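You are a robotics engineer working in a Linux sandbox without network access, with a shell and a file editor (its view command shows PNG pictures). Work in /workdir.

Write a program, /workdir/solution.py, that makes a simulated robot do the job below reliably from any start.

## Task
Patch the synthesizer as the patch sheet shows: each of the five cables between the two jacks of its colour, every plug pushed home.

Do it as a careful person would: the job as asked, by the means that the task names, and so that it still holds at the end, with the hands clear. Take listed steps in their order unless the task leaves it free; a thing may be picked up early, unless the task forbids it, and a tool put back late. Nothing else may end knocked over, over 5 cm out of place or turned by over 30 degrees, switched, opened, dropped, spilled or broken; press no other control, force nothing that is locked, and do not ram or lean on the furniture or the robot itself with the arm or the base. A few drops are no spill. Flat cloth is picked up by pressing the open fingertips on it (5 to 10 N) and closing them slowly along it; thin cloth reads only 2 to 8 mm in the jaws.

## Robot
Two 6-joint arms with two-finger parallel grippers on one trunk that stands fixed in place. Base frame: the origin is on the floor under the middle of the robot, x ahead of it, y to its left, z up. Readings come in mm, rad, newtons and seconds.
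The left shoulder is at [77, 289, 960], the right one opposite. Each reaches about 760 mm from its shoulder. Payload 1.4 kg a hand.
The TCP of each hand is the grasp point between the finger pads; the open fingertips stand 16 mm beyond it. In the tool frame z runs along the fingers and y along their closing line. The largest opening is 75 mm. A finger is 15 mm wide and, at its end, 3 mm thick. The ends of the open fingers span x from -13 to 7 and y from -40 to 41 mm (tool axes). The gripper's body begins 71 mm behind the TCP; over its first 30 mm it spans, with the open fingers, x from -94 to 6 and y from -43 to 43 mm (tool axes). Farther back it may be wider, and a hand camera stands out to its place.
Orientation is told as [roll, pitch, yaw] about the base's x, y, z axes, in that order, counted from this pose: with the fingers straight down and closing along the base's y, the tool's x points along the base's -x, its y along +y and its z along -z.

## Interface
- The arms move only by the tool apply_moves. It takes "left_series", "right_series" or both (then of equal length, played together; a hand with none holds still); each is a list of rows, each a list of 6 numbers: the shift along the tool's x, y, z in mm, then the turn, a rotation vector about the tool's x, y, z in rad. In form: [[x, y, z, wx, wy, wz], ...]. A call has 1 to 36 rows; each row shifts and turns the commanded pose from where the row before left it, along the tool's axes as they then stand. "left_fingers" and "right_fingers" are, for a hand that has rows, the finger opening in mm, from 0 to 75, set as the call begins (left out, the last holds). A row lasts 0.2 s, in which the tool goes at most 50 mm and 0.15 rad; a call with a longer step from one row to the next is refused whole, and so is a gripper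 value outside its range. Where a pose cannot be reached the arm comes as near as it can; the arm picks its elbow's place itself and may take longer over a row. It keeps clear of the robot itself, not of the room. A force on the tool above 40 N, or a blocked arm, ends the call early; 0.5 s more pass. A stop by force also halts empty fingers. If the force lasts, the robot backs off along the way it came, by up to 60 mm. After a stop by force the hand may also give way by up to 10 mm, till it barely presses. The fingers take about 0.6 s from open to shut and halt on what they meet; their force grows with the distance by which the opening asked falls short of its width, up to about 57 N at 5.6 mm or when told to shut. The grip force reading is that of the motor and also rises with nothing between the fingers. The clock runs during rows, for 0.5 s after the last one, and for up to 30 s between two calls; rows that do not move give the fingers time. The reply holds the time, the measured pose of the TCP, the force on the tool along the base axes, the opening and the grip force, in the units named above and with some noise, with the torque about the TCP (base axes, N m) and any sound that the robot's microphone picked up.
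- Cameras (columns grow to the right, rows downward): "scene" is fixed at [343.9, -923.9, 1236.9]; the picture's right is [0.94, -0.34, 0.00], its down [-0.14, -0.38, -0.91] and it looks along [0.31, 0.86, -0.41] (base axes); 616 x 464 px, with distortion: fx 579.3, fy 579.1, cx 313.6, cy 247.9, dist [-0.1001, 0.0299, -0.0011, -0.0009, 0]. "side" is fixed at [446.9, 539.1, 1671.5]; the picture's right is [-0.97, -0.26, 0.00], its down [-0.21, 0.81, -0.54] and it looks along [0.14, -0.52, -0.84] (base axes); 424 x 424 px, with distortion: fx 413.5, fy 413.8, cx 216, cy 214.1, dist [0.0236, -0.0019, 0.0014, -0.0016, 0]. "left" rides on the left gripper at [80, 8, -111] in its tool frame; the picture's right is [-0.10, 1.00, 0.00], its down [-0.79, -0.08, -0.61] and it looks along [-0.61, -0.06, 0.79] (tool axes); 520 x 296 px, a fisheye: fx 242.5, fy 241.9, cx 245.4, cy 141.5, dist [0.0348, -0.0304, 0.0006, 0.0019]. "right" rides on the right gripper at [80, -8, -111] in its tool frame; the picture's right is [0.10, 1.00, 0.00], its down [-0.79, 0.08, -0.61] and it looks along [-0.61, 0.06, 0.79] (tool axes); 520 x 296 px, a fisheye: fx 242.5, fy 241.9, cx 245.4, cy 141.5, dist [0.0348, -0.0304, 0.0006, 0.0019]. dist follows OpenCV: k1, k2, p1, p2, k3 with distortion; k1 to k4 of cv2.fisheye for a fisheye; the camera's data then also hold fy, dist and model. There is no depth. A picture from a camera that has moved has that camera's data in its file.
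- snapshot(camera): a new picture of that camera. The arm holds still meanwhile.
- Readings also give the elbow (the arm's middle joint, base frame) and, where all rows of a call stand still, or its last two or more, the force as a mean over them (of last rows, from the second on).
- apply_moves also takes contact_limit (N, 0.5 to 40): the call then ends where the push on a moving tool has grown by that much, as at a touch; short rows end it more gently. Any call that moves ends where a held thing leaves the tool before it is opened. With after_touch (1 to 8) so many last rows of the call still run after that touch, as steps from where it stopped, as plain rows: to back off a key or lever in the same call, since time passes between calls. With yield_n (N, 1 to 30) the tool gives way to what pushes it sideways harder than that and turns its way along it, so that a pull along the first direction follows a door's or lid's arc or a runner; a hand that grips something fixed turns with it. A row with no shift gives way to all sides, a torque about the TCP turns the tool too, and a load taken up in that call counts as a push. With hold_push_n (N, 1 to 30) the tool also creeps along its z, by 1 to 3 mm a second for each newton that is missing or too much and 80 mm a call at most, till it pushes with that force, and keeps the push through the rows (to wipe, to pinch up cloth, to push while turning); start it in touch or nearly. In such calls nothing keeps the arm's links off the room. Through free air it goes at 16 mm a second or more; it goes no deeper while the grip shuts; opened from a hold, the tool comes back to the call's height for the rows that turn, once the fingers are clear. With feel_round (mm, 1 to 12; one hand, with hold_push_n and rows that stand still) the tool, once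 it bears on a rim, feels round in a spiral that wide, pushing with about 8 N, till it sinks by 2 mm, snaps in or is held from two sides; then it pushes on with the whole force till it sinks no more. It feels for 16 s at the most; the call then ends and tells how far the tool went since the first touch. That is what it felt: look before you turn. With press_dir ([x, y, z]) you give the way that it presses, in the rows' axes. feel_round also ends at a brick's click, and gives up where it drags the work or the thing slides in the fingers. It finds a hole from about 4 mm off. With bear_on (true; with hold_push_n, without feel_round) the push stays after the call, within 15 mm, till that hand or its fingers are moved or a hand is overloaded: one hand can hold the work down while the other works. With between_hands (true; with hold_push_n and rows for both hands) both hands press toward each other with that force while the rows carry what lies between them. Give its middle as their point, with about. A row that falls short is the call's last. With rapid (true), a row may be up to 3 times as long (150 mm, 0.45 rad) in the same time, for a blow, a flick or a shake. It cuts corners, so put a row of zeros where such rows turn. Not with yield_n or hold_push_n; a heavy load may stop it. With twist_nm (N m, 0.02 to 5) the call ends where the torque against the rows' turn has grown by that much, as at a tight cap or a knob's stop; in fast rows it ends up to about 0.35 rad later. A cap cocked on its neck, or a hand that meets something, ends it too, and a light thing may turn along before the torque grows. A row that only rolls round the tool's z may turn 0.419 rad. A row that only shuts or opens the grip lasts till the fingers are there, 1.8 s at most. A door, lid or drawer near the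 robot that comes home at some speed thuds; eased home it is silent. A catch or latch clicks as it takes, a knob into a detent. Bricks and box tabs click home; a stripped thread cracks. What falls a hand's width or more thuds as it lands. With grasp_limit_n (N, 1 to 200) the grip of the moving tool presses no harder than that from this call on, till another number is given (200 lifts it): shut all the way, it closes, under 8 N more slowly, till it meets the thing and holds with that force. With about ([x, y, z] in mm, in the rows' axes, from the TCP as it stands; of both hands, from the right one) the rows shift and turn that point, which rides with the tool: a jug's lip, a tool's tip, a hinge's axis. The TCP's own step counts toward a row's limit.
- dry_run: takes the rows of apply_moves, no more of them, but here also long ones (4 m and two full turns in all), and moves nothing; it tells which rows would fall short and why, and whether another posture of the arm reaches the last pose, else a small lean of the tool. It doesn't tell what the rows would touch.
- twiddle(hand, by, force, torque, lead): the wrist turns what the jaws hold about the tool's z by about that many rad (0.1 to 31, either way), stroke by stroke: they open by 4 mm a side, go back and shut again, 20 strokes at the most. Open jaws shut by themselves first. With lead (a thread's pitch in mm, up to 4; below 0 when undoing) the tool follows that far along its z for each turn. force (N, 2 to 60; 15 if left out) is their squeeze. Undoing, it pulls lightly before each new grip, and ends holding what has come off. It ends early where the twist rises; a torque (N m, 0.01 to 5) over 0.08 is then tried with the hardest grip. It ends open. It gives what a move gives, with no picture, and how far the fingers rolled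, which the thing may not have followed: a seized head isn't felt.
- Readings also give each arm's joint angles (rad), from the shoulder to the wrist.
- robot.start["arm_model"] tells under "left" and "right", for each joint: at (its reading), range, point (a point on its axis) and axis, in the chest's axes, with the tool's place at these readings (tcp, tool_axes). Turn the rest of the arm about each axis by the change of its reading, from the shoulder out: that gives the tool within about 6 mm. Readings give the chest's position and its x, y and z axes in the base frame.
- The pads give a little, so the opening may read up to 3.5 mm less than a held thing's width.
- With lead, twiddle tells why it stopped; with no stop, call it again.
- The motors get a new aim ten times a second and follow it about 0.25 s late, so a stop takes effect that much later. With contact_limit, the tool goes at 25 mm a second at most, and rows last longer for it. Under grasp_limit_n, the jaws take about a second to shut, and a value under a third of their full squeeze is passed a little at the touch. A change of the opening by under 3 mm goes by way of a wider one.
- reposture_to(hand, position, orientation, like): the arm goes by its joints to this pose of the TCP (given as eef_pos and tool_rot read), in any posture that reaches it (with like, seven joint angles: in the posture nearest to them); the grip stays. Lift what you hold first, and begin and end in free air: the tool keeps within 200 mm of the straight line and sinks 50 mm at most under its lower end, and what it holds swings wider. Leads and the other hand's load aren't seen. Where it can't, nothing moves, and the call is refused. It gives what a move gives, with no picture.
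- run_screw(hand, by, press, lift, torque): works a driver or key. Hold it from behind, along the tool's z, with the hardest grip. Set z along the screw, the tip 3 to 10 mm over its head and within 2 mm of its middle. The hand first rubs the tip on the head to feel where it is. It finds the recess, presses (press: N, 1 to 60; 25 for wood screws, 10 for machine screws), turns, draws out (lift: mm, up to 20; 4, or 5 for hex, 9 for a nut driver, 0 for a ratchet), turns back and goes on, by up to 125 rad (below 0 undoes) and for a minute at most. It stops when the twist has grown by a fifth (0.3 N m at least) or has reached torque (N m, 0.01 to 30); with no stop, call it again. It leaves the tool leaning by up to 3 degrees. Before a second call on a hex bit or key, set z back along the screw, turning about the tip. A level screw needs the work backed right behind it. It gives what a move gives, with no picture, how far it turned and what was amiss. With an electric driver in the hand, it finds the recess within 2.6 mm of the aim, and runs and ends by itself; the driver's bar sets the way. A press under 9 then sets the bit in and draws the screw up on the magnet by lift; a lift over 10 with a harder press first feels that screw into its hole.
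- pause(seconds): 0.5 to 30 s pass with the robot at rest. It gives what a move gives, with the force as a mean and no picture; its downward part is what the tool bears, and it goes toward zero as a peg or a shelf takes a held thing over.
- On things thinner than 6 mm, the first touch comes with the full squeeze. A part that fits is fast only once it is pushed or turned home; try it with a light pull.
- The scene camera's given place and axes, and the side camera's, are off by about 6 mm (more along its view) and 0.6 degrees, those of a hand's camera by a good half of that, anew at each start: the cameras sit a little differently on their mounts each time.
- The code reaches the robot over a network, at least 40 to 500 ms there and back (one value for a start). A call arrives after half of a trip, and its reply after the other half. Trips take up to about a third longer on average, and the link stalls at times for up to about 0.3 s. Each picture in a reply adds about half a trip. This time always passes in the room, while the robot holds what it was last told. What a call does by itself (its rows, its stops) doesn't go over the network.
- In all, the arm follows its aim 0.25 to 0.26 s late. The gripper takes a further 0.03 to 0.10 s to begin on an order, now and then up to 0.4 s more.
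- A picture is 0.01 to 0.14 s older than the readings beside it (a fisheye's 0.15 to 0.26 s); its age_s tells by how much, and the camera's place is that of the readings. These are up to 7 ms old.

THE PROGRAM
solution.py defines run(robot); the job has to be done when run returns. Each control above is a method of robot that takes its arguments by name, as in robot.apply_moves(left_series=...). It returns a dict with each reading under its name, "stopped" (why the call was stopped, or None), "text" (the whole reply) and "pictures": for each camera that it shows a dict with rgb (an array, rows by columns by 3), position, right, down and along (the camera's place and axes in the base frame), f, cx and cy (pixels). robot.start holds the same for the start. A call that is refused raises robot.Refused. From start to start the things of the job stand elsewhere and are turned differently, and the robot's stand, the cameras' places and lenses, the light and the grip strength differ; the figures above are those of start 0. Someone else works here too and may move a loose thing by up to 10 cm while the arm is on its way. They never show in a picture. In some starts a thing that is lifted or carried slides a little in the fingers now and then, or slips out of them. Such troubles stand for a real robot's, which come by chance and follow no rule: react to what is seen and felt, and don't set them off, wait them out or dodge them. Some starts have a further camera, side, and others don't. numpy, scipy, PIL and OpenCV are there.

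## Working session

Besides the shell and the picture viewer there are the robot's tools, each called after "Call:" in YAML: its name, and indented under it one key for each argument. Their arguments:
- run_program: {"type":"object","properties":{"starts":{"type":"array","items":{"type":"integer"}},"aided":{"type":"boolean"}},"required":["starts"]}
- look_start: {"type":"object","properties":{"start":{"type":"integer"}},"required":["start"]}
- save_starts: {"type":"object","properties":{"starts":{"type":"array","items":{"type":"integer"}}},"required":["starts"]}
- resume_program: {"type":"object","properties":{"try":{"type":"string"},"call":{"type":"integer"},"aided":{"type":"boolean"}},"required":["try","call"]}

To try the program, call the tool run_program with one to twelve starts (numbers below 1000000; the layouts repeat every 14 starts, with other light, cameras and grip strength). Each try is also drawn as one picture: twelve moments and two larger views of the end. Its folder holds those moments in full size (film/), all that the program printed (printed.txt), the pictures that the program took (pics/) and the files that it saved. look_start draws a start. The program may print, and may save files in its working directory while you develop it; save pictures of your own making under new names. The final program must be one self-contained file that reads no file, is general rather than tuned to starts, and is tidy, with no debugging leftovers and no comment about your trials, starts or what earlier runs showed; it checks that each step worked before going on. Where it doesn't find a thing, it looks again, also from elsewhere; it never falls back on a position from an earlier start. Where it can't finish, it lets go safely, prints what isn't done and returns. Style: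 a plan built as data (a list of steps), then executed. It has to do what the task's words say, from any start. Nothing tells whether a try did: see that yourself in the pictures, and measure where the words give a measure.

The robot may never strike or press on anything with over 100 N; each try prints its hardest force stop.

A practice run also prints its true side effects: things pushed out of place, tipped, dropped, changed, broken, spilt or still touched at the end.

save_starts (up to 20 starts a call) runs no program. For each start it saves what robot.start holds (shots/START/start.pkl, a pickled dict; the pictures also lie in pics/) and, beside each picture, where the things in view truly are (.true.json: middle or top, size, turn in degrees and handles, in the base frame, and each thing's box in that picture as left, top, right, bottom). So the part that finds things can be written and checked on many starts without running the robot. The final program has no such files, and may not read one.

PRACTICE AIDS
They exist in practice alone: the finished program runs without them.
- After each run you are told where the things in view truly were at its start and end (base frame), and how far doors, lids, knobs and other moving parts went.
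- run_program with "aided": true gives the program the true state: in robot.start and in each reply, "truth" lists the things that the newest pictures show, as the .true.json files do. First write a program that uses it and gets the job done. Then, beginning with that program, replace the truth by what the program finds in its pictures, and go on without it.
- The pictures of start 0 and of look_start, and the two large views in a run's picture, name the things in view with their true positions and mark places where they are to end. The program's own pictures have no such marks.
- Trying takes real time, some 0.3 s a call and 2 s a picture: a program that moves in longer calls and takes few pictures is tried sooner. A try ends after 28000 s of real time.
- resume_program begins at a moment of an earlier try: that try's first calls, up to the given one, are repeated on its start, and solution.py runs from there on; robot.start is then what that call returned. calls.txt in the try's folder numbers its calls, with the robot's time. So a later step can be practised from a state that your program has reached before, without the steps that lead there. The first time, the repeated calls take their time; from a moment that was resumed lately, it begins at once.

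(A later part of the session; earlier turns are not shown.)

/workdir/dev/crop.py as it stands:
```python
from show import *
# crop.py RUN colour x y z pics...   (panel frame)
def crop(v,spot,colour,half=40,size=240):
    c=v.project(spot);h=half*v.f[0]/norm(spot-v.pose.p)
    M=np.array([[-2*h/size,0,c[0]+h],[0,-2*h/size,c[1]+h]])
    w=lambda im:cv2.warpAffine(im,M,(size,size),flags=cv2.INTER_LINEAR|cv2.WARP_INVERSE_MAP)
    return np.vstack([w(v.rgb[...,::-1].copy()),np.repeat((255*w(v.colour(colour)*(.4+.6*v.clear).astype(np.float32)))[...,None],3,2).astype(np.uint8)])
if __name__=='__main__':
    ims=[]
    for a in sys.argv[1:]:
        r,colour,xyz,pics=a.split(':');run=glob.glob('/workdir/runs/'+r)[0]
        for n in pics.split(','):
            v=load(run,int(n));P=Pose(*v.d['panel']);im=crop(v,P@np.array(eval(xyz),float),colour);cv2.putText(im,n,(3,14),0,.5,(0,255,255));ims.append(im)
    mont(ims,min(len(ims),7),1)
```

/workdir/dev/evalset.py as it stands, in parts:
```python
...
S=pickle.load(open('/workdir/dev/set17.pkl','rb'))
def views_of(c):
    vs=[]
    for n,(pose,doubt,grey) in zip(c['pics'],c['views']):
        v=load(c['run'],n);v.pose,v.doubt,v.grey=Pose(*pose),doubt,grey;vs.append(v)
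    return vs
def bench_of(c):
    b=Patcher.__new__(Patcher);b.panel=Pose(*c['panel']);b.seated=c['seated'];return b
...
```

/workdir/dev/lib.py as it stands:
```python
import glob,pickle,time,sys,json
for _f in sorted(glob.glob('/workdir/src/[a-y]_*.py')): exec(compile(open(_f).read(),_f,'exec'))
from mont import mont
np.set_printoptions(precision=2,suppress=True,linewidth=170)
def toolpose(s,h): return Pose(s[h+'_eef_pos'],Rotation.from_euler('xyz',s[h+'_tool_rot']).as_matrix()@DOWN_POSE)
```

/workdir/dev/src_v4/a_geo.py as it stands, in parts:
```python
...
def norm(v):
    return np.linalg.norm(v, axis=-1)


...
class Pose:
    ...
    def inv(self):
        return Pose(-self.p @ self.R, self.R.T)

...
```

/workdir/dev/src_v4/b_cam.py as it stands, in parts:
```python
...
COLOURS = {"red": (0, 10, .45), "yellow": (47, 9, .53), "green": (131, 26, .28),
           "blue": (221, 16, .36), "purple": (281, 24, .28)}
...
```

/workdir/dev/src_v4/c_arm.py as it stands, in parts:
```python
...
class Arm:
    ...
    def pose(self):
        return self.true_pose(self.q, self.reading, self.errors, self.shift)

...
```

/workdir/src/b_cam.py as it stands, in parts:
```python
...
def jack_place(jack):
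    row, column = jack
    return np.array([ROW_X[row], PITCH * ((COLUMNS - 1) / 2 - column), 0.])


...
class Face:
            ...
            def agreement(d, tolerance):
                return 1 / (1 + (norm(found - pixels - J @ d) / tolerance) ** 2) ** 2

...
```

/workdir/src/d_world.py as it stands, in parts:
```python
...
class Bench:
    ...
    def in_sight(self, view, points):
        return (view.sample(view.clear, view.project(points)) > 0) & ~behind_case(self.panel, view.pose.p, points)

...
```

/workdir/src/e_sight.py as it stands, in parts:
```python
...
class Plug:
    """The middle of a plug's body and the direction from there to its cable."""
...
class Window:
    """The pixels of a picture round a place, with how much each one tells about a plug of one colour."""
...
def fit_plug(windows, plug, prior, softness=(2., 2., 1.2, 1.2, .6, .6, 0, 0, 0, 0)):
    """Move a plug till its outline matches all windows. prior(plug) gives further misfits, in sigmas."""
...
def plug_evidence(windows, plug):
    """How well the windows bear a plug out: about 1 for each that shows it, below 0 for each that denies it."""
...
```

```bash
cd /workdir; ls; ls tries* | head -5; cat dev/purp.py | head -30; cat dev/build.py; cat dev/truth.py; cat dev/ck.py; cat dev/evalset.py
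```

```text
dev
pics
runs
shots
solution.py
src
start0
import sys,glob,re
for r in sys.argv[1:]:
    run=glob.glob('/workdir/runs/'+r)[0];on=False;out=[]
    print('##',r)
    for l in open(run+'/log.txt'):
        m=re.match(r'\[pic (\d+)',l)
        if m: pic=m.group(1);continue
        if l.startswith('====='): on='purple' in l;buf=[]
        if not on: continue
        l=re.sub(r' +',' ',l).replace('[ ','[').replace("'",'').rstrip()
        if l.startswith('LYING'): ly=l
        if l.startswith('grasp'): buf.append(l[6:].split(' clutter')[0].replace(' direct',''))
        if l.startswith('refit'): buf.append(l.split(' [0')[0][:60])
        if l.startswith('set down'): buf.append(l)
        m=re.search(r"w=([\d.]+) \{\w+_fingers: 0.0\}",l)
        if m and buf and buf[-1].startswith('set down') and 'rows=5' in l:
            if re.search(r'\[(1[2-9]\d|2\d\d)\.',ly.split('TRUE')[-1]): print('p'+pic,ly[13:],'\n    ',' | '.join(buf),'w',m.group(1))
            buf=[]
import glob,sys,re
src=''.join(open(f).read() for f in sorted(glob.glob('/workdir/src/[a-z]_*.py')))
if sys.argv[1]=='final':
    src=''.join(l for l in src.splitlines(True) if not l.rstrip().endswith('# DEV'))
else:
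    src+=open('/workdir/dev/devhooks.py').read()+open('/workdir/dev/truth.py').read()
    if sys.argv[1].endswith('.py'): src+=open(sys.argv[1]).read()
    elif sys.argv[1]=='dev' and len(sys.argv)>2:
        src+=f'\n_STOP[0]={sys.argv[2]}\n'
    elif sys.argv[1]=='resume':
        path=glob.glob(f'/workdir/runs/{sys.argv[2]}*/ck_{sys.argv[3]}.pkl')[0];n=int(sys.argv[4]) if len(sys.argv)>4 else 99
        src+=f'\ndef run(robot):\n    b,order,tries=restore(robot,{path!r})\n    _STOP[0]=sum(tries.values())+{n};_STOP[1]=9999\n    try: work(b,order,tries)\n    except Done: pass\n    b.free_hands()\n'
    src+='\n_run=run\ndef run(robot):\n    t0=time.process_time()\n    try: _run(Spy(robot))\n    except Done: pass\n    except Exception:\n        import traceback;log(traceback.format_exc());raise\n    finally: log("cpu",time.process_time()-t0)\n'
compile(src,'solution','exec')
open('/workdir/solution.py','w').write(src)

def truths(name):
    return [t for t in _TRUTH.get('last') or [] if t['name']==name]
def true_panel(b):
    t=truths('desk synthesizer')
    if t: _TRUTH['panel']=(np.array(t[0]['centre'])+[0,0,18.5],t[0]['yaw']+90)
    if 'panel' not in _TRUTH: return None
    return Pose(_TRUTH['panel'][0],rot([0,0,rad(_TRUTH['panel'][1])]))@Pose([-2,0,0])
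def true_plugs_now(b,colour):
    P=true_panel(b)
    if P is None: return []
    F=b.panel@P.inv();out=[]
    for t in truths(colour+' patch plug'):
        a,k=rad(t['yaw']+90),rad(t['tilt']);back=F.R@(heading(a)*np.sin(k)+UP*np.cos(k))
        out.append((Plug(F@np.array(t['centre'],float)+2*back,back),t))
    return out
def show(b,p):
    return f"{b.panel.inv()@p.middle} head {np.degrees(azimuth(p.back@b.panel.R)):.0f} rise {np.degrees(np.arcsin(p.back[2])):.0f}"
def check_lying(b,colour,plugs):
    log('LYING',colour,[show(b,p)+f' ev {p.evidence:.1f}' for p in plugs],'TRUE',[show(b,p) for p,t in true_plugs_now(b,colour)])
def check_hand(b,arm,colour,held,snap=True):
    if not _TRUTH.get('last'): return
    if snap: b.picture(arm.hand)
    for p,t in true_plugs_now(b,colour):
        if norm(p.middle-arm.pose.p)<35:
            a=p.back@arm.pose.R;log('   INHAND tip',arm.pose.inv()@p.tip,'model',held.p,'lean',round(np.degrees(np.arctan2(-a[0],-a[2])),1),'ERR',p.tip-arm.pose@held.p)
def check_seat(b,jack,colour):
    for p,t in true_plugs_now(b,colour):
        if norm(p.tip-b.panel@jack_place(jack))<20: log('   TRUE gap',t['centre'][2]-806,'tilt',t['tilt'])
def film(b,arm=None):
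    if _TRUTH.get('last'):
        b.picture(b.fixed[0])
        if arm: b.picture(arm.hand)
class _P(pickle.Pickler):
    def persistent_id(s,o):
        if isinstance(o,Spy): return 'robot'
        if isinstance(o,type) and globals().get(o.__name__) is o and o.__name__ in ('Patcher','Arm','Pose','View','Face','Plug','Step','Grasp','Touch','Ear'): return o.__name__
class _U(pickle.Unpickler):
    def persistent_load(s,n): return s.robot if n=='robot' else globals()[n]
def checkpoint(b,order,tries):
    n=b.robot.n;index=sum(tries.values());log('CHECKPOINT',n,index)
    _P(open(f'ck_{n}.pkl','wb')).dump((b,order,tries,dict(_TRUTH)))
    if index>=_STOP[0] or _TRUTH.get('t',0)>_STOP[1]: log('CUT');raise Done()
class Done(Exception): pass
_STOP=[999,1550]
def restore(robot,path):
    u=_U(open(path,'rb'));u.robot=robot;b,order,tries,t=u.load();_TRUTH.update(t)
    robot.n=int(path.split('_')[-1][:-4])
    return b,order,tries
from show import *
import lib
os.makedirs('/tmp/mock',exist_ok=True);_cwd=os.getcwd();os.chdir('/tmp/mock')
exec(open('/workdir/dev/devhooks.py').read()+open('/workdir/dev/truth.py').read(),lib.__dict__)
os.chdir(_cwd)
lib.log=lambda *a:print('  ',*a)
np.set_printoptions(precision=1,suppress=True,linewidth=170)
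class Dummy:
    Refused=RuntimeError
    def dry_run(s,**k): return dict(text='')
def ck(run,n):
    run=glob.glob('/workdir/runs/'+run)[0]
    b,order,tries=lib.restore(Dummy(),f'{run}/ck_{n}.pkl');return b,run
def plug_in_panel(b,p,head,rise):
    return Plug(b.panel@p,b.panel.R@(heading(rad(head))*np.cos(rad(rise))+UP*np.sin(rad(rise))))
from ck import *
from multiprocessing import Pool
lib.log=lambda *a:None
S=pickle.load(open('/workdir/dev/set17.pkl','rb'))
def views_of(c):
    vs=[]
    for n,(pose,doubt,grey) in zip(c['pics'],c['views']):
        v=load(c['run'],n);v.pose,v.doubt,v.grey=Pose(*pose),doubt,grey;vs.append(v)
    return vs
def bench_of(c):
    b=Patcher.__new__(Patcher);b.panel=Pose(*c['panel']);b.seated=c['seated'];return b
def one(i):
    c=S[i];b=bench_of(c);vs=views_of(c);t=time.time()
    plugs=b.loose_plugs(vs,c['colour']);t=time.time()-t
    T=[Plug(m,k) for m,k in c['truth'] if all(norm(m-b.panel@(jack_place(j)+[0,0,12]))>12 for j in b.seated)]
    res=[]
    for p in T:
        nv=sum(bool(b.in_sight(v,p.middle[None])[0]) and norm(v.pose.p-p.middle)<420 for v in vs)
        q=min(plugs,key=lambda q:norm(q.middle-p.middle),default=None)
        if q and norm(q.middle-p.middle)<16:
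            plugs.remove(q);res.append(('hit',i,nv,q.evidence,(q.middle-p.middle)@b.panel.R,np.degrees(np.arccos(min(1,abs(q.back@p.back)))),np.degrees(np.arcsin(p.back[2])),np.degrees(np.arcsin(q.back[2])),q.back@p.back<0,b.panel.inv()@p.middle))
        elif nv>1: res.append(('miss',i,nv,b.panel.inv()@p.middle,np.degrees(np.arcsin(p.back[2]))))
    res+=[('false',i,q.evidence,b.panel.inv()@q.middle) for q in plugs]
    return res,t
if __name__=='__main__':
    idx=range(0,len(S),int(sys.argv[1]))
    with Pool(2) as P: R=P.map(one,idx)
    print('time',np.mean([t for _,t in R]));R=[r for rs,_ in R for r in rs]
    pickle.dump(R,open('/tmp/res.pkl','wb'))
    H=[r for r in R if r[0]=='hit' and r[2]>1]
    name=lambda i:f"{i} {S[i]['run'][-2:]} {S[i]['colour']} {S[i]['pics']}"
    print('hits',len(H),'ev<1.1',sum(r[3]<1.1 for r in H),'pos err pct',np.percentile([norm(r[4]) for r in H],[50,80,95]),'ang',np.percentile([r[5] for r in H],[50,80,90,95]),'ev/nv',np.percentile([r[3]/r[2] for r in H],[5,20,50]))
    for r in H:
        if r[5]>14 or norm(r[4])>7 or r[3]<1.1: print('bad',name(r[1]),'nv',r[2],f'ev {r[3]:.1f}',r[4],f'ang {r[5]:.0f} rise true {r[6]:.0f} seen {r[7]:.0f}',np.round(r[9]))
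    for r in R:
        if r[0]=='miss': print('miss',name(r[1]),r[2],np.round(r[3]),round(r[4]))
        if r[0]=='false' and r[2]>.9: print('false',name(r[1]),round(r[2],1),np.round(r[3]))ls: cannot access 'tries*': No such file or directory
```

```bash
cd /workdir; ls runs | tail -14 | tr '\n' ' '; cat dev/brief.py | head -30; cat dev/show.py | head -30; cat dev/mock.py | head -60; for r in runs/017*; do echo $r $(awk '/^=====/{on=($0~/purple/)} on&&/^(pinch|drag|lane|stage|TROUBLE)/{printf "%s; ", substr($0,1,52)}' $r/log.txt | tr -s ' '); done
```

```text
015_start8 016_start16 017_start14 017_start15 017_start17 017_start18 017_start19 017_start20 017_start21 017_start22 017_start23 017_start24 017_start25 017_start26 import sys,glob,re
run=glob.glob('/workdir/runs/'+sys.argv[1])[0];steps=sys.argv[2:]
on=not steps;t=0
for l in open(run+'/log.txt'):
    m=re.match(r'  (left|right) t=([\d.]+)',l)
    if m: t=m.group(2);continue
    m=re.match(r'\[pic (\d+)',l)
    if m: pic=m.group(1);continue
    if l.startswith('CHECKPOINT'): on=not steps or l.split()[2] in steps
    if 'fall short' in l or 'heard: snap' in l and not steps: continue
    if not on or l.startswith(('look','    ','   terms','push','mouth','sheet','errors','rms','search')): continue
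    if not steps and not l.startswith(('===','TROUBLE','   TEXT','stage','pinch','lane','drag','regrip','DRIFT','cpu','Trace')): continue
    l=re.sub(r' +',' ',l).replace('np.','').replace("'",'').replace('[ ','[')
    l=l.replace('========= a ','== ').replace(' plug into ',' ').replace(' jack ','')
    print(f'{float(t):.0f}s p{pic}',l.rstrip()[:230])
from lib import *
import os
def lastrun(st=None):
    return sorted(glob.glob('/workdir/runs/*'+(f'_start{st}' if st is not None else '')),key=os.path.getmtime)[-1]
def load(run,n):
    d=pickle.load(open(f'{run}/v/{n:03d}.pkl','rb'))
    v=View(d['name'],dict(rgb=d['rgb'],position=d['given'][0],right=d['given'][1][:,0],down=d['given'][1][:,1],along=d['given'][1][:,2],f=d['f'][0],fy=d['f'][1],cx=d['c'][0],cy=d['c'][1],dist=d['k'][:5],model='fisheye' if d['fisheye'] else 'radial'))
    v.pose=Pose(*d['pose']);v.clear=np.unpackbits(d['clear'])[:v.clear.size].reshape(v.clear.shape);v.d=d
    return v
def pic(v,n=''):
    im=v.rgb[...,::-1].copy()
    if v.fisheye: im=im[::-1,::-1].copy()
    cv2.putText(im,f'{n} {v.name}',(3,14),0,.5,(0,255,255));return im
if __name__=='__main__':
    run=sys.argv[1] if sys.argv[1].startswith('/') else (lastrun() if sys.argv[1]=='-' else sorted(glob.glob('/workdir/runs/'+sys.argv[1]+'*'))[-1])
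    mont([pic(load(run,int(n)),n) for n in sys.argv[4:]],int(sys.argv[2]),float(sys.argv[3]))
from lib import *
import os
os.makedirs('/tmp/mock',exist_ok=True);os.chdir('/tmp/mock')
if os.path.exists('log.txt'): os.remove('log.txt')
import lib
exec(open('/workdir/dev/devhooks.py').read(),lib.__dict__)
from lib import *
from lib import _TRUTH
class Mock:
    Refused=RuntimeError
    def __init__(s,st):
        s.start=pickle.load(open(f'/workdir/shots/{st}/start.pkl','rb'));s.t=0
        s.pose={h:toolpose(s.start,h) for h in HANDS};s.w={h:75. for h in HANDS}
        s.mount={h:s.pose[h].inv()@View(h,s.start['pictures'][h]).given for h in HANDS}
        for c in s.start['pictures']:
            for t in json.load(open(f'/workdir/shots/{st}/pics/000_{c}.true.json'))['things']:
                if 'synth' in t['name']: s.panel=Pose(np.array(t['centre'])+[0,0,17],rot([0,0,rad(t['yaw']+90)]))@Pose([-2,0,0])
        if not hasattr(s,'panel'): s.panel=Pose([523,-50,794])
        s.tex=cv2.imread('/workdir/dev/face0.png')[::-1,::-1].copy()
    def reply(s):
        r=dict(t=round(s.t,1),stopped=None,text='',pictures={})
        for h in HANDS:
            q=inverse(h,s.pose[h])[0];m=-1 if h=='left' else 1
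            r[h+'_eef_pos']=s.pose[h].p;r[h+'_tool_rot']=Rotation.from_matrix(s.pose[h].R@DOWN_POSE.T).as_euler('xyz');r[h+'_ft_force']=[0,0,0];r[h+'_gripper_width']=s.w[h]
            r[h+'_joint angles']=[m*q[0],q[1],0,q[2],q[3],np.pi/2-m*q[4],m*q[5]]
        return r
    def apply_moves(s,**k):
        for h in HANDS:
            for row in k.get(h+'_series',[]):
                assert norm(row[:3])<=50 and norm(row[3:])<=.15
                s.pose[h]=s.pose[h]@Pose(row[:3],rot(row[3:]));s.t+=.2
            if h+'_fingers' in k: s.w[h]=k[h+'_fingers']
        s.t+=.5
        return s.reply()
    def dry_run(s,**k): return dict(text='every row is in reach')
    def reposture_to(s,hand,position,orientation,like=None):
        s.pose[hand]=Pose(position,Rotation.from_euler('xyz',orientation).as_matrix()@DOWN_POSE);return s.reply()
    def snapshot(s,camera):
        d=dict(s.start['pictures'][camera])
        if camera in HANDS:
            c=s.pose[camera]@s.mount[camera];d.update(position=c.p,right=c.R[:,0],down=c.R[:,1],along=c.R[:,2])
            v=View(camera,d);uv=np.stack(np.meshgrid(np.arange(1040),np.arange(592)),-1)/2-.25
            P=(s.panel.inv()@v.on_level(uv,s.panel.p[2])).astype(np.float32)
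            d['rgb']=cv2.resize(cv2.remap(s.tex,(P[...,1]-FACE_Y[0])*2-.5,(P[...,0]-FACE_X[0])*2-.5,cv2.INTER_LINEAR,borderValue=(90,90,90)),(520,296),interpolation=cv2.INTER_AREA)
        return dict(pictures={camera:d},text='')
runs/017_start14 stage cost 8.6 at [ -35. -320. -45.5] heading 0 r;
runs/017_start15 drag left from [186.4 92.3 -51.5] to [127.3 223.5 -; stage cost 8.8 at [ -35. -320. -45.5] heading -0 ;
runs/017_start17 drag left from [192.4 88.3 -51.5] to [199.6 172. -; stage cost 8.3 at [ -35. -320. -45.5] heading 75 ; TROUBLE the plug's body is not in the jaws (they rea; TROUBLE the plug is no longer where it was seen; drag left from [188.9 92.6 -51.5] to [195.8 176.4 -; stage cost 8.3 at [ -35. -320. -45.5] heading 75 ; TROUBLE the plug's body is not in the jaws (they rea; stage cost 8.8 at [ -35. -320. -45.5] heading -0 ; TROUBLE the plug's body is not in the jaws (they rea; stage cost 8.7 at [ -15. -320. -45.5] heading -75; TROUBLE the plug's body is not in the jaws (they rea; stage cost 8.6 at [ -35. -320. -45.5] heading 60 ; TROUBLE the plug's body is not in the jaws (they rea; stage cost 8.7 at [ -35. -320. -45.5] heading 60 ;
runs/017_start18 pinch left at [188. 104.4 -51.5] tilt 52 yaw -35 co; drag left from [184.7 91.8 -51.5] to [127.1 223.8 -; TROUBLE no hand gets at the purple cable; pinch left at [189.8 103.7 -51.5] tilt 52 yaw -35 co; drag left from [186.2 92. -51.5] to [128.5 223.9 -; TROUBLE no hand gets at the purple cable;
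runs/017_start19
runs/017_start20 stage cost 8.4 at [ -35. -320. -45.5] heading 60 ; TROUBLE the plug sits too badly in the hand to reach; stage cost 7.1 at [ -35. -240. -45.5] heading -30;
runs/017_start21 TROUBLE no hand gets at the purple cable; TROUBLE the plug's body is not in the jaws (they rea; TROUBLE the plug sits too badly in the hand to reach; stage cost 8.6 at [ -55. -260. -36.8] heading 0 r; TROUBLE the plug does not show in the hand; stage cost 7.7 at [ -55. -340. -45.5] heading 30 ; TROUBLE the plug does not show in the hand; stage cost 6.7 at [ -35. -240. -45.5] heading -45; TROUBLE the plug does not show in the hand; stage cost 7.2 at [ -55. -320. -45.5] heading 15 ; TROUBLE the plug does not show in the hand; stage cost 6.4 at [ -55. -240. -45.5] heading -15; TROUBLE the plug does not show in the hand; stage cost 6.2 at [ -55. -320. -45.5] heading 0 r; TROUBLE the plug does not show in the hand; stage cost 6.4 at [ -55. -240. -45.5] heading -15; TROUBLE the plug does not show in the hand; stage cost 6.2 at [ -55. -320. -45.5] heading 0 r;
runs/017_start22 pinch right at [162.1 88.8 -51.5] tilt 48 yaw 31 co; lane cost 7.7 at [ -55. -280. -45.5] heading 15 y; stage cost 8.9 at [ -15. -320. -45.5] heading -15; TROUBLE no loose purple plug is in sight; TROUBLE no loose purple plug is in sight; TROUBLE no loose purple plug is in sight; TROUBLE no loose purple plug is in sight; TROUBLE the plug is no longer where it was seen;
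runs/017_start23 TROUBLE the plug's body is not in the jaws (they rea; stage cost 8.4 at [ -15. -320. -45.5] heading 75 ; TROUBLE the plug's body is not in the jaws (they rea; stage cost 8.5 at [ -15. -320. -45.5] heading 75 ; TROUBLE the right arm finds no free way; stage cost 7.6 at [ -55. -260. -45.5] heading -0 ; TROUBLE the plug sits too badly in the hand to reach; stage cost 7.0 at [ -55. -340. -45.5] heading -0 ; stage cost 9.2 at [ -35. -320. -45.5] heading -75; TROUBLE the plug sits too badly in the hand to reach; stage cost 6.8 at [ -55. -360. -45.5] heading 90 ;
runs/017_start24 pinch left at [189.8 104.6 -51.5] tilt 48 yaw -41 co; stage cost 12.2 at [ -35. -320. -36.8] heading 75; TROUBLE no hand gets at the purple cable; pinch left at [194.2 102.4 -51.5] tilt 48 yaw -34 co; drag left from [185.1 92.3 -51.5] to [111.8 216.3 -; lane cost 10.5 at [-15. 220. -45.5] heading 15 yaw; stage cost 12.2 at [ -35. -320. -36.8] heading 75; stage cost 12.8 at [ -35. -320. -36.8] heading 75; TROUBLE the left arm finds no free way; stage cost 13.1 at [ -55. -320. -36.8] heading 45; stage cost 3.7 at [ -35. -360. -45.5] heading 90 ;
runs/017_start25 TROUBLE no hand gets at the purple cable; stage cost 8.0 at [ -35. -340. -45.5] heading 75 ; TROUBLE the plug is no longer where it was seen; stage cost 8.0 at [ -35. -340. -45.5] heading 75 ; TROUBLE the right arm finds no free way; stage cost 8.0 at [ -55. -260. -45.5] heading 0 r;
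runs/017_start26 TROUBLE no loose purple plug is in sight; TROUBLE no hand gets at the purple plug; TROUBLE the purple cable cannot be laid out anew;
```

View /workdir/start0/pics/000_scene.png

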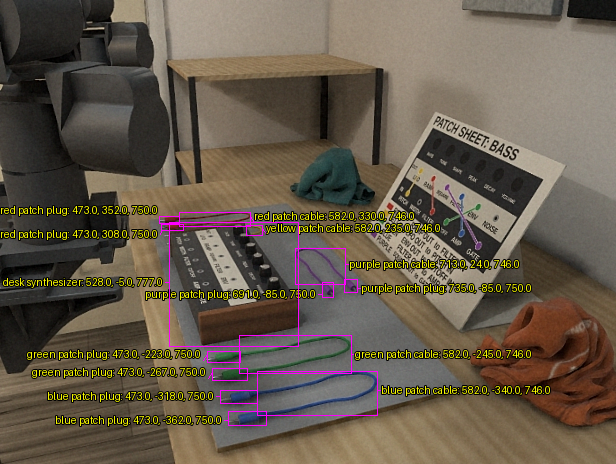

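```bash
cd /workdir; python dev/purp.py '017_start14' '017_start15' '017_start17' '017_start20' '017_start21' '017_start23' 017_start24 017_start25 | cut -c1-330; for r in runs/017*; do echo $r $(grep -m1 '^panel' $r/log.txt) ; done; sed -n 1,60p dev/devhooks.py
```

```text
## 017_start14
p55 [[207. -76.5 -45. ] head 93 rise 2 ev 1.5, [163.3 -75.7 -44.9] head 93 rise 2 ev 1.4] TRUE [[165. -78. -45.5] head 90 rise 0, [209. -78. -45.5] head 90 rise 0] 
     right lean 120 roll -40 skew 0 bite 0.9 False cost 14.4 room 15.8 open 28.0 deeper 0.0 | right lean 140 roll -10 skew -24 bite 5.1 False cost 13.4 room 5.4 open 32.0 deeper 0.0 | refit by | set down off by [-0.8 -0.8 -2.2 0.3 -0.4 0. ] w 10.4
## 017_start15
p62 [[163.3 -75.6 -44.6] head 95 rise 3 ev 2.0, [207.1 -76. -44.9] head 98 rise 7 ev 1.6] TRUE [[165. -78. -45.5] head 90 rise 0, [209. -78. -45.5] head 90 rise 0] 
     right lean 120 roll -25 skew 0 bite 3.3 False cost 12.3 room 15.5 open 28.0 deeper 0.0 | right lean -80 roll -40 skew 0 bite 3.5 False cost 12.0 room 22.1 open 28.0 deeper 0.0 | refit by | set down off by [-3.4 -2.4 -1.3 -0.1 0.9 -0.3] w 10.2
## 017_start17
p78 [[158.6 -76.1 -43.5] head 76 rise -18 ev 1.2] TRUE [[165. -79. -45.5] head 90 rise 0, [209. -79. -45.5] head 90 rise 0] 
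     right lean 140 roll -30 skew 0 bite 6.0 False cost 12.1 room 2.5 open 28.0 deeper 1.1 | refit by [3.6 -1.2 -0.4] turn 10 evidence 0.67 [1. 0.9 0. 0. | set down off by [-0.4 -1.6 -1.2 -0.1 -0.1 -0.2] w 0.0
p87 [[165.3 -73.7 -45.6] head 95 rise 1 ev 1.8, [208.7 -73.3 -45.5] head 95 rise 2 ev 1.6] TRUE [[166.4 -76.1 -45.5] head 91 rise 0, [210.3 -75.4 -45.5] head 91 rise 0] 
     right lean 140 roll -15 skew -24 bite 4.1 False cost 15.2 room 2.0 open 32.0 deeper 0.0 | right lean 130 roll -35 skew -24 bite 1.4 False cost 17.3 room 15.9 open 24.0 deeper 0.0 | refit by [4.1 1.2 -2.9] turn 2 evidence 0.42 [1. 0.8 0. 0.9] | set down off by [-4. -1.6 -7.2 -0.3 1.3 -0. ] w 0.0
p93 [[213.3 -65.5 -43.2] head 78 rise -15 ev 2.3, [172.4 -65.7 -45.2] head 89 rise -4 ev 2.0] TRUE [[173.8 -67.1 -45.5] head 91 rise 0, [216.7 -65.9 -45.5] head 93 rise 0] 
     right lean 140 roll -45 skew 0 bite 4.9 False cost 13.6 room 16.6 open 20.0 deeper 0.0 | right lean 130 roll -30 skew 0 bite 2.9 False cost 13.9 room 13.7 open 28.0 deeper 0.0 | refit by [7.2 2.6 -0.4] turn 2 evidence 0.45 [1. 0.9 0. 0.9] | set down off by [-33.6 12. 2. 5. 8.9 2.5] w 1.7
p102 [[215.6 -65.3 -45. ] head 110 rise 15 ev 2.6, [172.9 -67.2 -44.8] head 104 rise 11 ev 2.4] TRUE [[173.8 -67.1 -45.5] head 92 rise 0, [216.7 -65.9 -45.5] head 93 rise 0] 
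     right lean -80 roll -45 skew -12 bite 5.1 False cost 13.1 room 12.0 open 22.0 deeper 0.0 | right lean -70 roll -35 skew 0 bite 6.0 False cost 10.6 room 6.1 open 28.0 deeper 0.0 | refit by [-3.2 1.7 -1.5] turn -6 evidence 0.81 [1. 0.9 0. 1. | set down off by [-0.1 0.3 -0.7 0.2 0. 0.3] w 0.0
p128 [[171.6 -66.4 -44. ] head 86 rise -9 ev 1.5, [216. -63.4 -45.9] head 94 rise -0 ev 1.3] TRUE [[173.8 -67.1 -45.5] head 92 rise 0, [216.7 -65.9 -45.5] head 93 rise 0] 
     right lean 120 roll -35 skew 0 bite 3.7 False cost 13.6 room 4.6 open 28.0 deeper 0.0 | right lean 140 roll -35 skew -24 bite 1.1 False cost 20.2 room 11.4 open 24.0 deeper 0.0 | refit by [-5.8 -0.7 -1. ] turn 3 evidence 0.79 [1. 0.9 0. 0. | set down off by [-4.8 -2. -3.3 -0.5 1.5 0.1] w 0.0
p134 [[213.4 -65.2 -43.2] head 81 rise -13 ev 2.2, [174.5 -64.7 -46.3] head 95 rise -0 ev 1.9] TRUE [[174.7 -67.1 -45.5] head 94 rise 0, [216.7 -65.9 -45.5] head 93 rise 0] 
     right lean 140 roll -45 skew 0 bite 4.1 False cost 14.2 room 15.6 open 20.0 deeper 0.0 | right lean 110 roll -35 skew 0 bite 1.1 False cost 15.8 room 3.0 open 28.0 deeper 0.0 | refit by [-5.2 -0.5 -1.3] turn -1 evidence 0.66 [1. 0.9 0. 0 | set down off by [-3. -2.6 -2.1 -0.4 1.1 -0.2] w 9.2
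## 017_start20
p63 [[203.4 -77.6 -42.3] head 73 rise -18 ev 1.6, [163.1 -74.8 -45.8] head 92 rise -0 ev 1.4] TRUE [[165.6 -77.9 -45.5] head 90 rise 0, [209.6 -77.6 -45.5] head 90 rise 0] 
     right lean -120 roll -40 skew 0 bite 6.0 False cost 10.4 room 18.9 open 28.0 deeper 0.2 | right lean 110 roll -30 skew 0 bite 1.7 False cost 14.5 room 5.5 open 28.0 deeper 0.0 | refit by | set down off by [-1.6 0.6 -1.2 0.3 0.2 0. ] w 9.9
## 017_start21
p86 [[162.8 -76.3 -43.6] head 104 rise 16 ev 1.6, [207.8 -77. -45.3] head 161 rise 44 ev 1.4] TRUE [[165. -78. -45.5] head 90 rise 0, [209. -78. -45.5] head 90 rise 0] 
     right lean -80 roll -30 skew 0 bite 6.0 False cost 10.2 room 6.5 open 28.0 deeper 1.0 | right lean 50 roll -60 skew -12 bite 6.0 True cost 3.5 room 17.7 open 30.0 deeper 2.0 | refit by | set down off by [0.2 0.2 2. 0.3 -0.6 0.1] w 0.0
p90 [[212.4 -76.8 -45.1] head 114 rise 16 ev 1.3] TRUE [[165. -78. -45.5] head 90 rise 0, [214.9 -78. -45.5] head 94 rise 0] 
     right lean 75 roll -45 skew 0 bite 6.0 True cost 2.6 room 13.2 open 28.0 deeper 0.4 | refit by | set down off by [0.5 -1.1 2.3 -0.1 -0.5 -0.5] w 9.8
p100 [[-52.6 -264. -43.9] head -21 rise 8 ev 2.3] TRUE [[122.6 -108.8 -35.3] head 9 rise 38, [-54.2 -263.3 -44.2] head 22 rise 9] 
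     right lean 65 roll 0 skew 0 bite 6.0 True cost 1.3 room 32.0 open 28.0 deeper 3.0 | refit by [-3.2 -0.2 -0.5] turn -0 evidence 0.81 [1. 1. 0. 0. | set down off by [0.8 -0.3 0.1 0.1 -0.3 -0. ] w 10.6
p110 [[-46.6 -333.4 -48.8] head 30 rise 1 ev 1.4] TRUE [[127.6 -123.3 -35.3] head -10 rise 38, [-52.8 -338.9 -45.5] head -152 rise 0] 
     right lean 70 roll 0 skew 0 bite 6.0 True cost 1.9 room 26.1 open 28.0 deeper 0.4 | refit by [-3.9 -2.2 0.3] turn -1 evidence 0.92 [1. 1. 0. 1.] | set down off by [1.3 1.4 2.7 0.2 -0.5 -0.4] w 10.4
p128 [[-35.3 -243.8 -44.7] head -44 rise -1 ev 1.6] TRUE [[128.5 -129.6 -35.3] head -24 rise 37, [-39.4 -240.6 -45.5] head 134 rise 0] 
     right lean 70 roll 5 skew 0 bite 5.9 True cost 1.7 room 24.9 open 28.0 deeper 0.0 | refit by [-2.4 2.9 -1.2] turn -0 evidence 0.73 [1. 1. 0. 0.8 | set down off by [-0.2 -1.2 0.6 0.1 0.1 0.3] w 10.4
p138 [[-52.7 -317.1 -45.5] head 17 rise 2 ev 1.5] TRUE [[128.5 -131.6 -35.3] head -24 rise 37, [-58.9 -320.6 -45.5] head -163 rise 0] 
     right lean 80 roll 5 skew 0 bite 5.9 True cost 2.6 room 38.9 open 28.0 deeper 0.0 | refit by [-2.5 -1.8 -0.7] turn 0 evidence 0.85 [1. 1. 0. 0.9 | set down off by [0.1 -1.4 0.9 0.1 0.1 -0.4] w 10.4
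p148 [[-53.3 -242. -45. ] head -12 rise 1 ev 2.1] TRUE [[129.1 -134.1 -35.3] head -46 rise 37, [-58.9 -241.6 -45.5] head 167 rise 0] 
     right lean 75 roll 0 skew 0 bite 6.0 True cost 1.7 room 30.9 open 28.0 deeper 0.6 | refit by [-2.7 1. -0.8] turn 0 evidence 0.80 [1. 1. 0. 0.9] | set down off by [2.3 -0.8 0.1 0. -0.5 0.1] w 10.4
p158 [[-51.7 -317.3 -45.1] head -1 rise 0 ev 1.9] TRUE [[126.5 -120.2 -34.2] head -7 rise 39, [-58. -319. -45.5] head 179 rise 0] 
     right lean 75 roll 0 skew 0 bite 6.0 True cost 2.1 room 34.6 open 28.0 deeper 0.5 | refit by [-2.5 -0. -0.5] turn 0 evidence 0.88 [1. 1. 0. 1.] | set down off by [0. -0.8 -0.4 -0. -0.5 -0.2] w 10.4
p168 [[-53.1 -242.9 -44.9] head -14 rise 0 ev 1.8] TRUE [[128.1 -128.1 -35.3] head -44 rise 38, [-58.9 -241.5 -45.5] head 165 rise 0] 
     right lean 75 roll 0 skew 0 bite 6.0 True cost 1.7 room 32.4 open 28.0 deeper 0.6 | refit by [-2.5 1.4 -0.9] turn -0 evidence 0.80 [1. 1. 0. 0.9 | set down off by [2.5 -0.1 -0.9 0.2 -0.7 0.2] w 10.4
## 017_start23
p63 [[213.7 -71.5 -53. ] head 146 rise 39 ev 1.5, [168.8 -72. -52.4] head 145 rise 44 ev 1.5] TRUE [[164.6 -77.9 -45.5] head 90 rise 0, [208.6 -78.6 -45.5] head 90 rise 0] 
     right lean 45 roll -75 skew 0 bite 6.0 True cost 10.5 room 3.2 open 20.0 deeper 2.0 | right lean 65 roll -45 skew -24 bite 6.0 True cost 9.1 room 4.0 open 24.0 deeper 2.0 | refit by [-3.1 6.2 1.1] turn -15 evidence 0.46 [1. 0.9 0. 0. | set down off by [2.9 -0.1 7.3 0.1 -0.8 0.1] w 0.0
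p69 [[178.7 -84.4 -36.8] head 104 rise 1 ev 1.2] TRUE [[187.4 -82.3 -45.5] head 95 rise 0, [208.6 -78.6 -45.5] head 90 rise 0] 
     right lean 130 roll -35 skew -12 bite 6.0 False cost 15.5 room 13.8 open 30.0 deeper 2.0 | refit by [4.1 -5.6 -3.5] turn -4 evidence 0.14 [1. 0.8 0. 0. | set down off by [-0.6 0.3 2.3 0.4 -0.4 0.4] w 0.0
p80 [[185.8 -80.2 -44.8] head 99 rise -1 ev 3.4] TRUE [[187.4 -82.3 -45.5] head 95 rise 0, [208.6 -78.6 -45.5] head 90 rise 0] 
     right lean 140 roll -35 skew -12 bite 1.9 False cost 16.5 room 10.9 open 30.0 deeper 0.0 | refit by [-0.3 0.1 -1.8] turn -9 evidence 0.07 [1. 0.8 0.1 0 | set down off by [1.3 -0.3 0.7 0.5 -0.8 0.3] w 9.9
## 017_start24
p87 [[145.1 46.3 -44.8] head 109 rise -4 ev 1.4, [181.8 53.4 -45.3] head 107 rise -2 ev 1.3] TRUE [[148.7 44.2 -45.5] head 111 rise 0, [184.2 52.4 -45.5] head 109 rise 0] 
     left lean -60 roll -15 skew -12 bite 4.2 False cost 16.3 room 1.2 open 22.0 deeper 0.0 | left lean -40 roll -15 skew 0 bite 4.1 False cost 12.1 room 8.3 open 28.0 deeper 0.0 | refit by [1.8 1.4 -3. ] turn 1 evidence 0.12 [1. 0.8 0. 0.8] | set down off by [0.5 0.4 -1. -0. 0.1 -0.1] w 10.2
## 017_start25
p142 [[206.1 -74.8 -42.4] head 75 rise -17 ev 1.5, [165.8 -72.9 -45.9] head 93 rise 0 ev 1.4] TRUE [[167.3 -74.1 -45.5] head 91 rise 0, [211.3 -73.4 -45.5] head 91 rise 0] 
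     right lean 120 roll -40 skew 0 bite 5.9 False cost 10.3 room 23.8 open 28.0 deeper 0.0 | right lean 130 roll -20 skew -12 bite 3.2 False cost 15.5 room 12.5 open 22.0 deeper 0.0 | refit by | set down off by [-3. -1.2 -0.7 -0.3 0.6 -0.1] w 9.0
runs/017_start14 panel [525.7 -5.2 794.2] 0.32115114280696755 TRUE [526. -5. 795.5]
runs/017_start15 panel [522.6 -50.5 797.8] -0.19151004082087164 TRUE [523. -50. 795.5]
runs/017_start17 panel [520.2 -46.9 798.1] -0.7743130865953575 TRUE [520. -44. 795.5]
runs/017_start18 panel [521.7 -48.2 795.9] 0.7744834538875216 TRUE [521. -48. 795.5]
runs/017_start19 panel [523.1 -49. 795.3] 0.6688551899118902 TRUE [522. -48. 795.5]
runs/017_start20 panel [527.7 -88.1 794.1] 1.0046827370329687 TRUE [528. -87. 795.5]
runs/017_start21 panel [523.5 -50.7 795.6] -0.29846463993067573 TRUE [523. -50. 795.5]
runs/017_start22 panel [464.6 101. 798.6] -44.346690260251 TRUE [463.6 100.4 795.5]
runs/017_start23 panel [524.8 -47. 795.3] 0.4944967011359803 TRUE [526. -48. 795.5]
runs/017_start24 panel [526.3 56.9 794.7] 2.928389816464592 TRUE [526. 55.9 795.5]
runs/017_start25 panel [ 522.6 -149.8 797.8] -0.41226555402887116 TRUE [ 523. -150. 795.5]
runs/017_start26 panel [467.2 -94.2 796.6] 44.94484876869527 TRUE [466.6 -93.4 795.5]
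import pickle, time, os
np.set_printoptions(precision=1, suppress=True, linewidth=200)
_LOGF = open('log.txt', 'a')
def log(*a):
    print(*a, file=_LOGF, flush=True)
_N = [0]
_TRUTH = {}
def dump(view, bench):
    _N[0] += 1
    os.makedirs('v', exist_ok=True)
    d = dict(name=view.name, rgb=view.rgb, f=view.f, c=view.c, k=view.k, fisheye=view.fisheye, pose=(view.pose.p, view.pose.R), given=(view.given.p, view.given.R), clear=np.packbits(view.clear),
             panel=bench.panel and (bench.panel.p, bench.panel.R), seated=dict(bench.seated), truth=_TRUTH.get('last'),
             arms={h: dict(q=a.q, reading=(a.reading.p, a.reading.R), errors=a.errors, opening=a.opening, pose=(a.pose.p, a.pose.R), camera=(a.camera.p, a.camera.R)) for h, a in bench.arms.items()})
    pickle.dump(d, open(f'v/{_N[0]:03d}.pkl', 'wb'))
    if bench.face.learnt and not bench.seated: pickle.dump(bench.face.__dict__, open('v/face.pkl', 'wb'))
    log(f'[pic {_N[0]} {view.name}]')
class Spy:
    def __init__(s, robot): s.r = robot; s.start = robot.start; s.Refused = robot.Refused; s.n = 0
    def __getattr__(s, k):
        f = getattr(s.r, k)
        def g(**kw):
            r = f(**kw); s.n += 1; _TRUTH['t'] = r.get('t') or _TRUTH.get('t', 0)
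            if k == 'snapshot': _TRUTH['last'] = r.get('truth')
            extra = [l for l in r.get('text', '').split('\n') if not any(l.startswith(x) for x in ('t:', 'left_', 'right_', 'chest', 'taken', 'left joints', 'right joints'))]
            extra = [l for l in extra if not l.startswith(('every row', 'stops so far'))]
            if extra: log('   TEXT', extra)
            return r
        return g
```

```bash
cd /workdir/dev; cat ed.py; cat lib.py | head -30; cat case.py | head -30; cat > t42.py <<'E'
from evalset import *
def shifts(i):
    c=S[i];b=bench_of(c);vs=views_of(c);out=[]
    for m,k in c['truth']:
        p=Plug(m,k)
        if abs(k[2])>.05 or any(norm(m-b.panel@(jack_place(j)+[0,0,12]))<14 for j in b.seated): continue
        ws=[];vv=[]
        for v in vs:
            if b.in_sight(v,m[None])[0] and norm(v.pose.p-m)<420:
                w=Window(v,c['colour'],b.panel,m);w.doubt=6
                if not w.weight.any(): continue
                best=None
                for kk in (k,-k):
                    p=Plug(m+(2*kk-2*k),kk)
                    q=lib.fit_plug([w],p,lambda q:np.r_[(q.middle-p.middle)/.1,(q.back-p.back)/[.1,.1,.01]])
                    e=lib.plug_evidence([w],q)
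                    if best is None or e>best[0]: best=(e,w.shift.copy(),w.agreement(q))
                if best[0]>.3: out.append((norm((b.panel.inv()@m+[23,0,0])[:2]/[1,1.6]),v.doubt,norm(best[1]),norm(v.pose.p-m),*best[2],list(COLOURS).index(c['colour'])))
    return out
if __name__=='__main__':
    with Pool(2) as P: R=np.array(sum(P.map(shifts,range(0,len(S),2)),[]))
    print(len(R))
    for lo,hi in ((0,150),(150,190),(190,220),(220,400)):
        for dl,dh in ((0,.7),(.7,1.6),(1.6,3)):
            r=R[(R[:,0]>lo)&(R[:,0]<=hi)&(R[:,1]>dl)&(R[:,1]<=dh)]
            if len(r): print(lo,hi,dl,dh,len(r),np.percentile(r[:,2],[50,80,95]))
    np.set_printoptions(precision=2)
    for i,c in enumerate(COLOURS): print(c,(R[:,8]==i).sum(),np.percentile(R[R[:,8]==i][:,5:8],[10,50,90],axis=0).T.ravel())
E
time python t42.py
```

```text
W='/workdir/src/'
def sub(f,a,b):
    s=open(W+f).read(); assert s.count(a)==1,(f,s.count(a),a); open(W+f,'w').write(s.replace(a,b))
def swap(f,start,end,new):
    s=open(W+f).read(); i=s.index(start); j=s.index(end,i+1) if end else len(s); open(W+f,'w').write(s[:i]+new+s[j:])
import glob,pickle,time,sys,json
for _f in sorted(glob.glob('/workdir/src/[a-y]_*.py')): exec(compile(open(_f).read(),_f,'exec'))
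from mont import mont
np.set_printoptions(precision=2,suppress=True,linewidth=170)
def toolpose(s,h): return Pose(s[h+'_eef_pos'],Rotation.from_euler('xyz',s[h+'_tool_rot']).as_matrix()@DOWN_POSE)
from evalset import *
from crop import crop
from offline import draw
lib.log=lambda *a:print(*a)
ims=[]
for a in sys.argv[1:]:
    i,k=map(int,a.split(':'));c=S[i];b=bench_of(c);vs=views_of(c);print('case',i,c['colour'],[round(v.doubt,1) for v in vs]);plugs=b.loose_plugs(vs,c['colour'])
    m=c['truth'][k][0]
    for n,v in zip(c['pics'],vs):
        if v.sample(v.clear*0+1,v.project(m[None]))[0] and norm(v.pose.p-m)<420:
            im=crop(v,m,c['colour'],size=200);cv2.putText(im,f'{i} p{n} {v.name[0]}',(3,14),0,.5,(0,255,255));cv2.circle(im,(100,100),2,(255,255,255));ims.append(im)
mont(ims,min(len(ims),8),1)
316
0 150 0 0.7 55 [3.5 5.1 7.6]
0 150 0.7 1.6 1 [1.4 1.4 1.4]
150 190 0 0.7 80 [4.1 6.  8.3]
150 190 0.7 1.6 1 [2.2 2.2 2.2]
150 190 1.6 3 1 [5.9 5.9 5.9]
190 220 0 0.7 117 [ 5.7  8.3 13.4]
190 220 0.7 1.6 3 [ 6.   8.7 10. ]
190 220 1.6 3 1 [12.4 12.4 12.4]
220 400 0 0.7 55 [ 4.9  7.2 10.6]
220 400 0.7 1.6 2 [6.5 7.2 7.6]
red 38 [0.95 0.97 0.99 0.   0.   0.   0.88 0.95 0.98]
yellow 65 [0.94 0.96 0.98 0.   0.   0.   0.89 0.94 0.97]
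green 67 [0.95 0.98 0.98 0.   0.   0.   0.86 0.95 0.97]
blue 64 [0.96 0.98 0.99 0.   0.   0.   0.93 0.97 0.98]
purple 82 [0.97 0.98 0.99 0.   0.   0.1  0.92 0.95 0.97]
real	0m13.715s
user	0m21.533s
sys	0m2.627s
```

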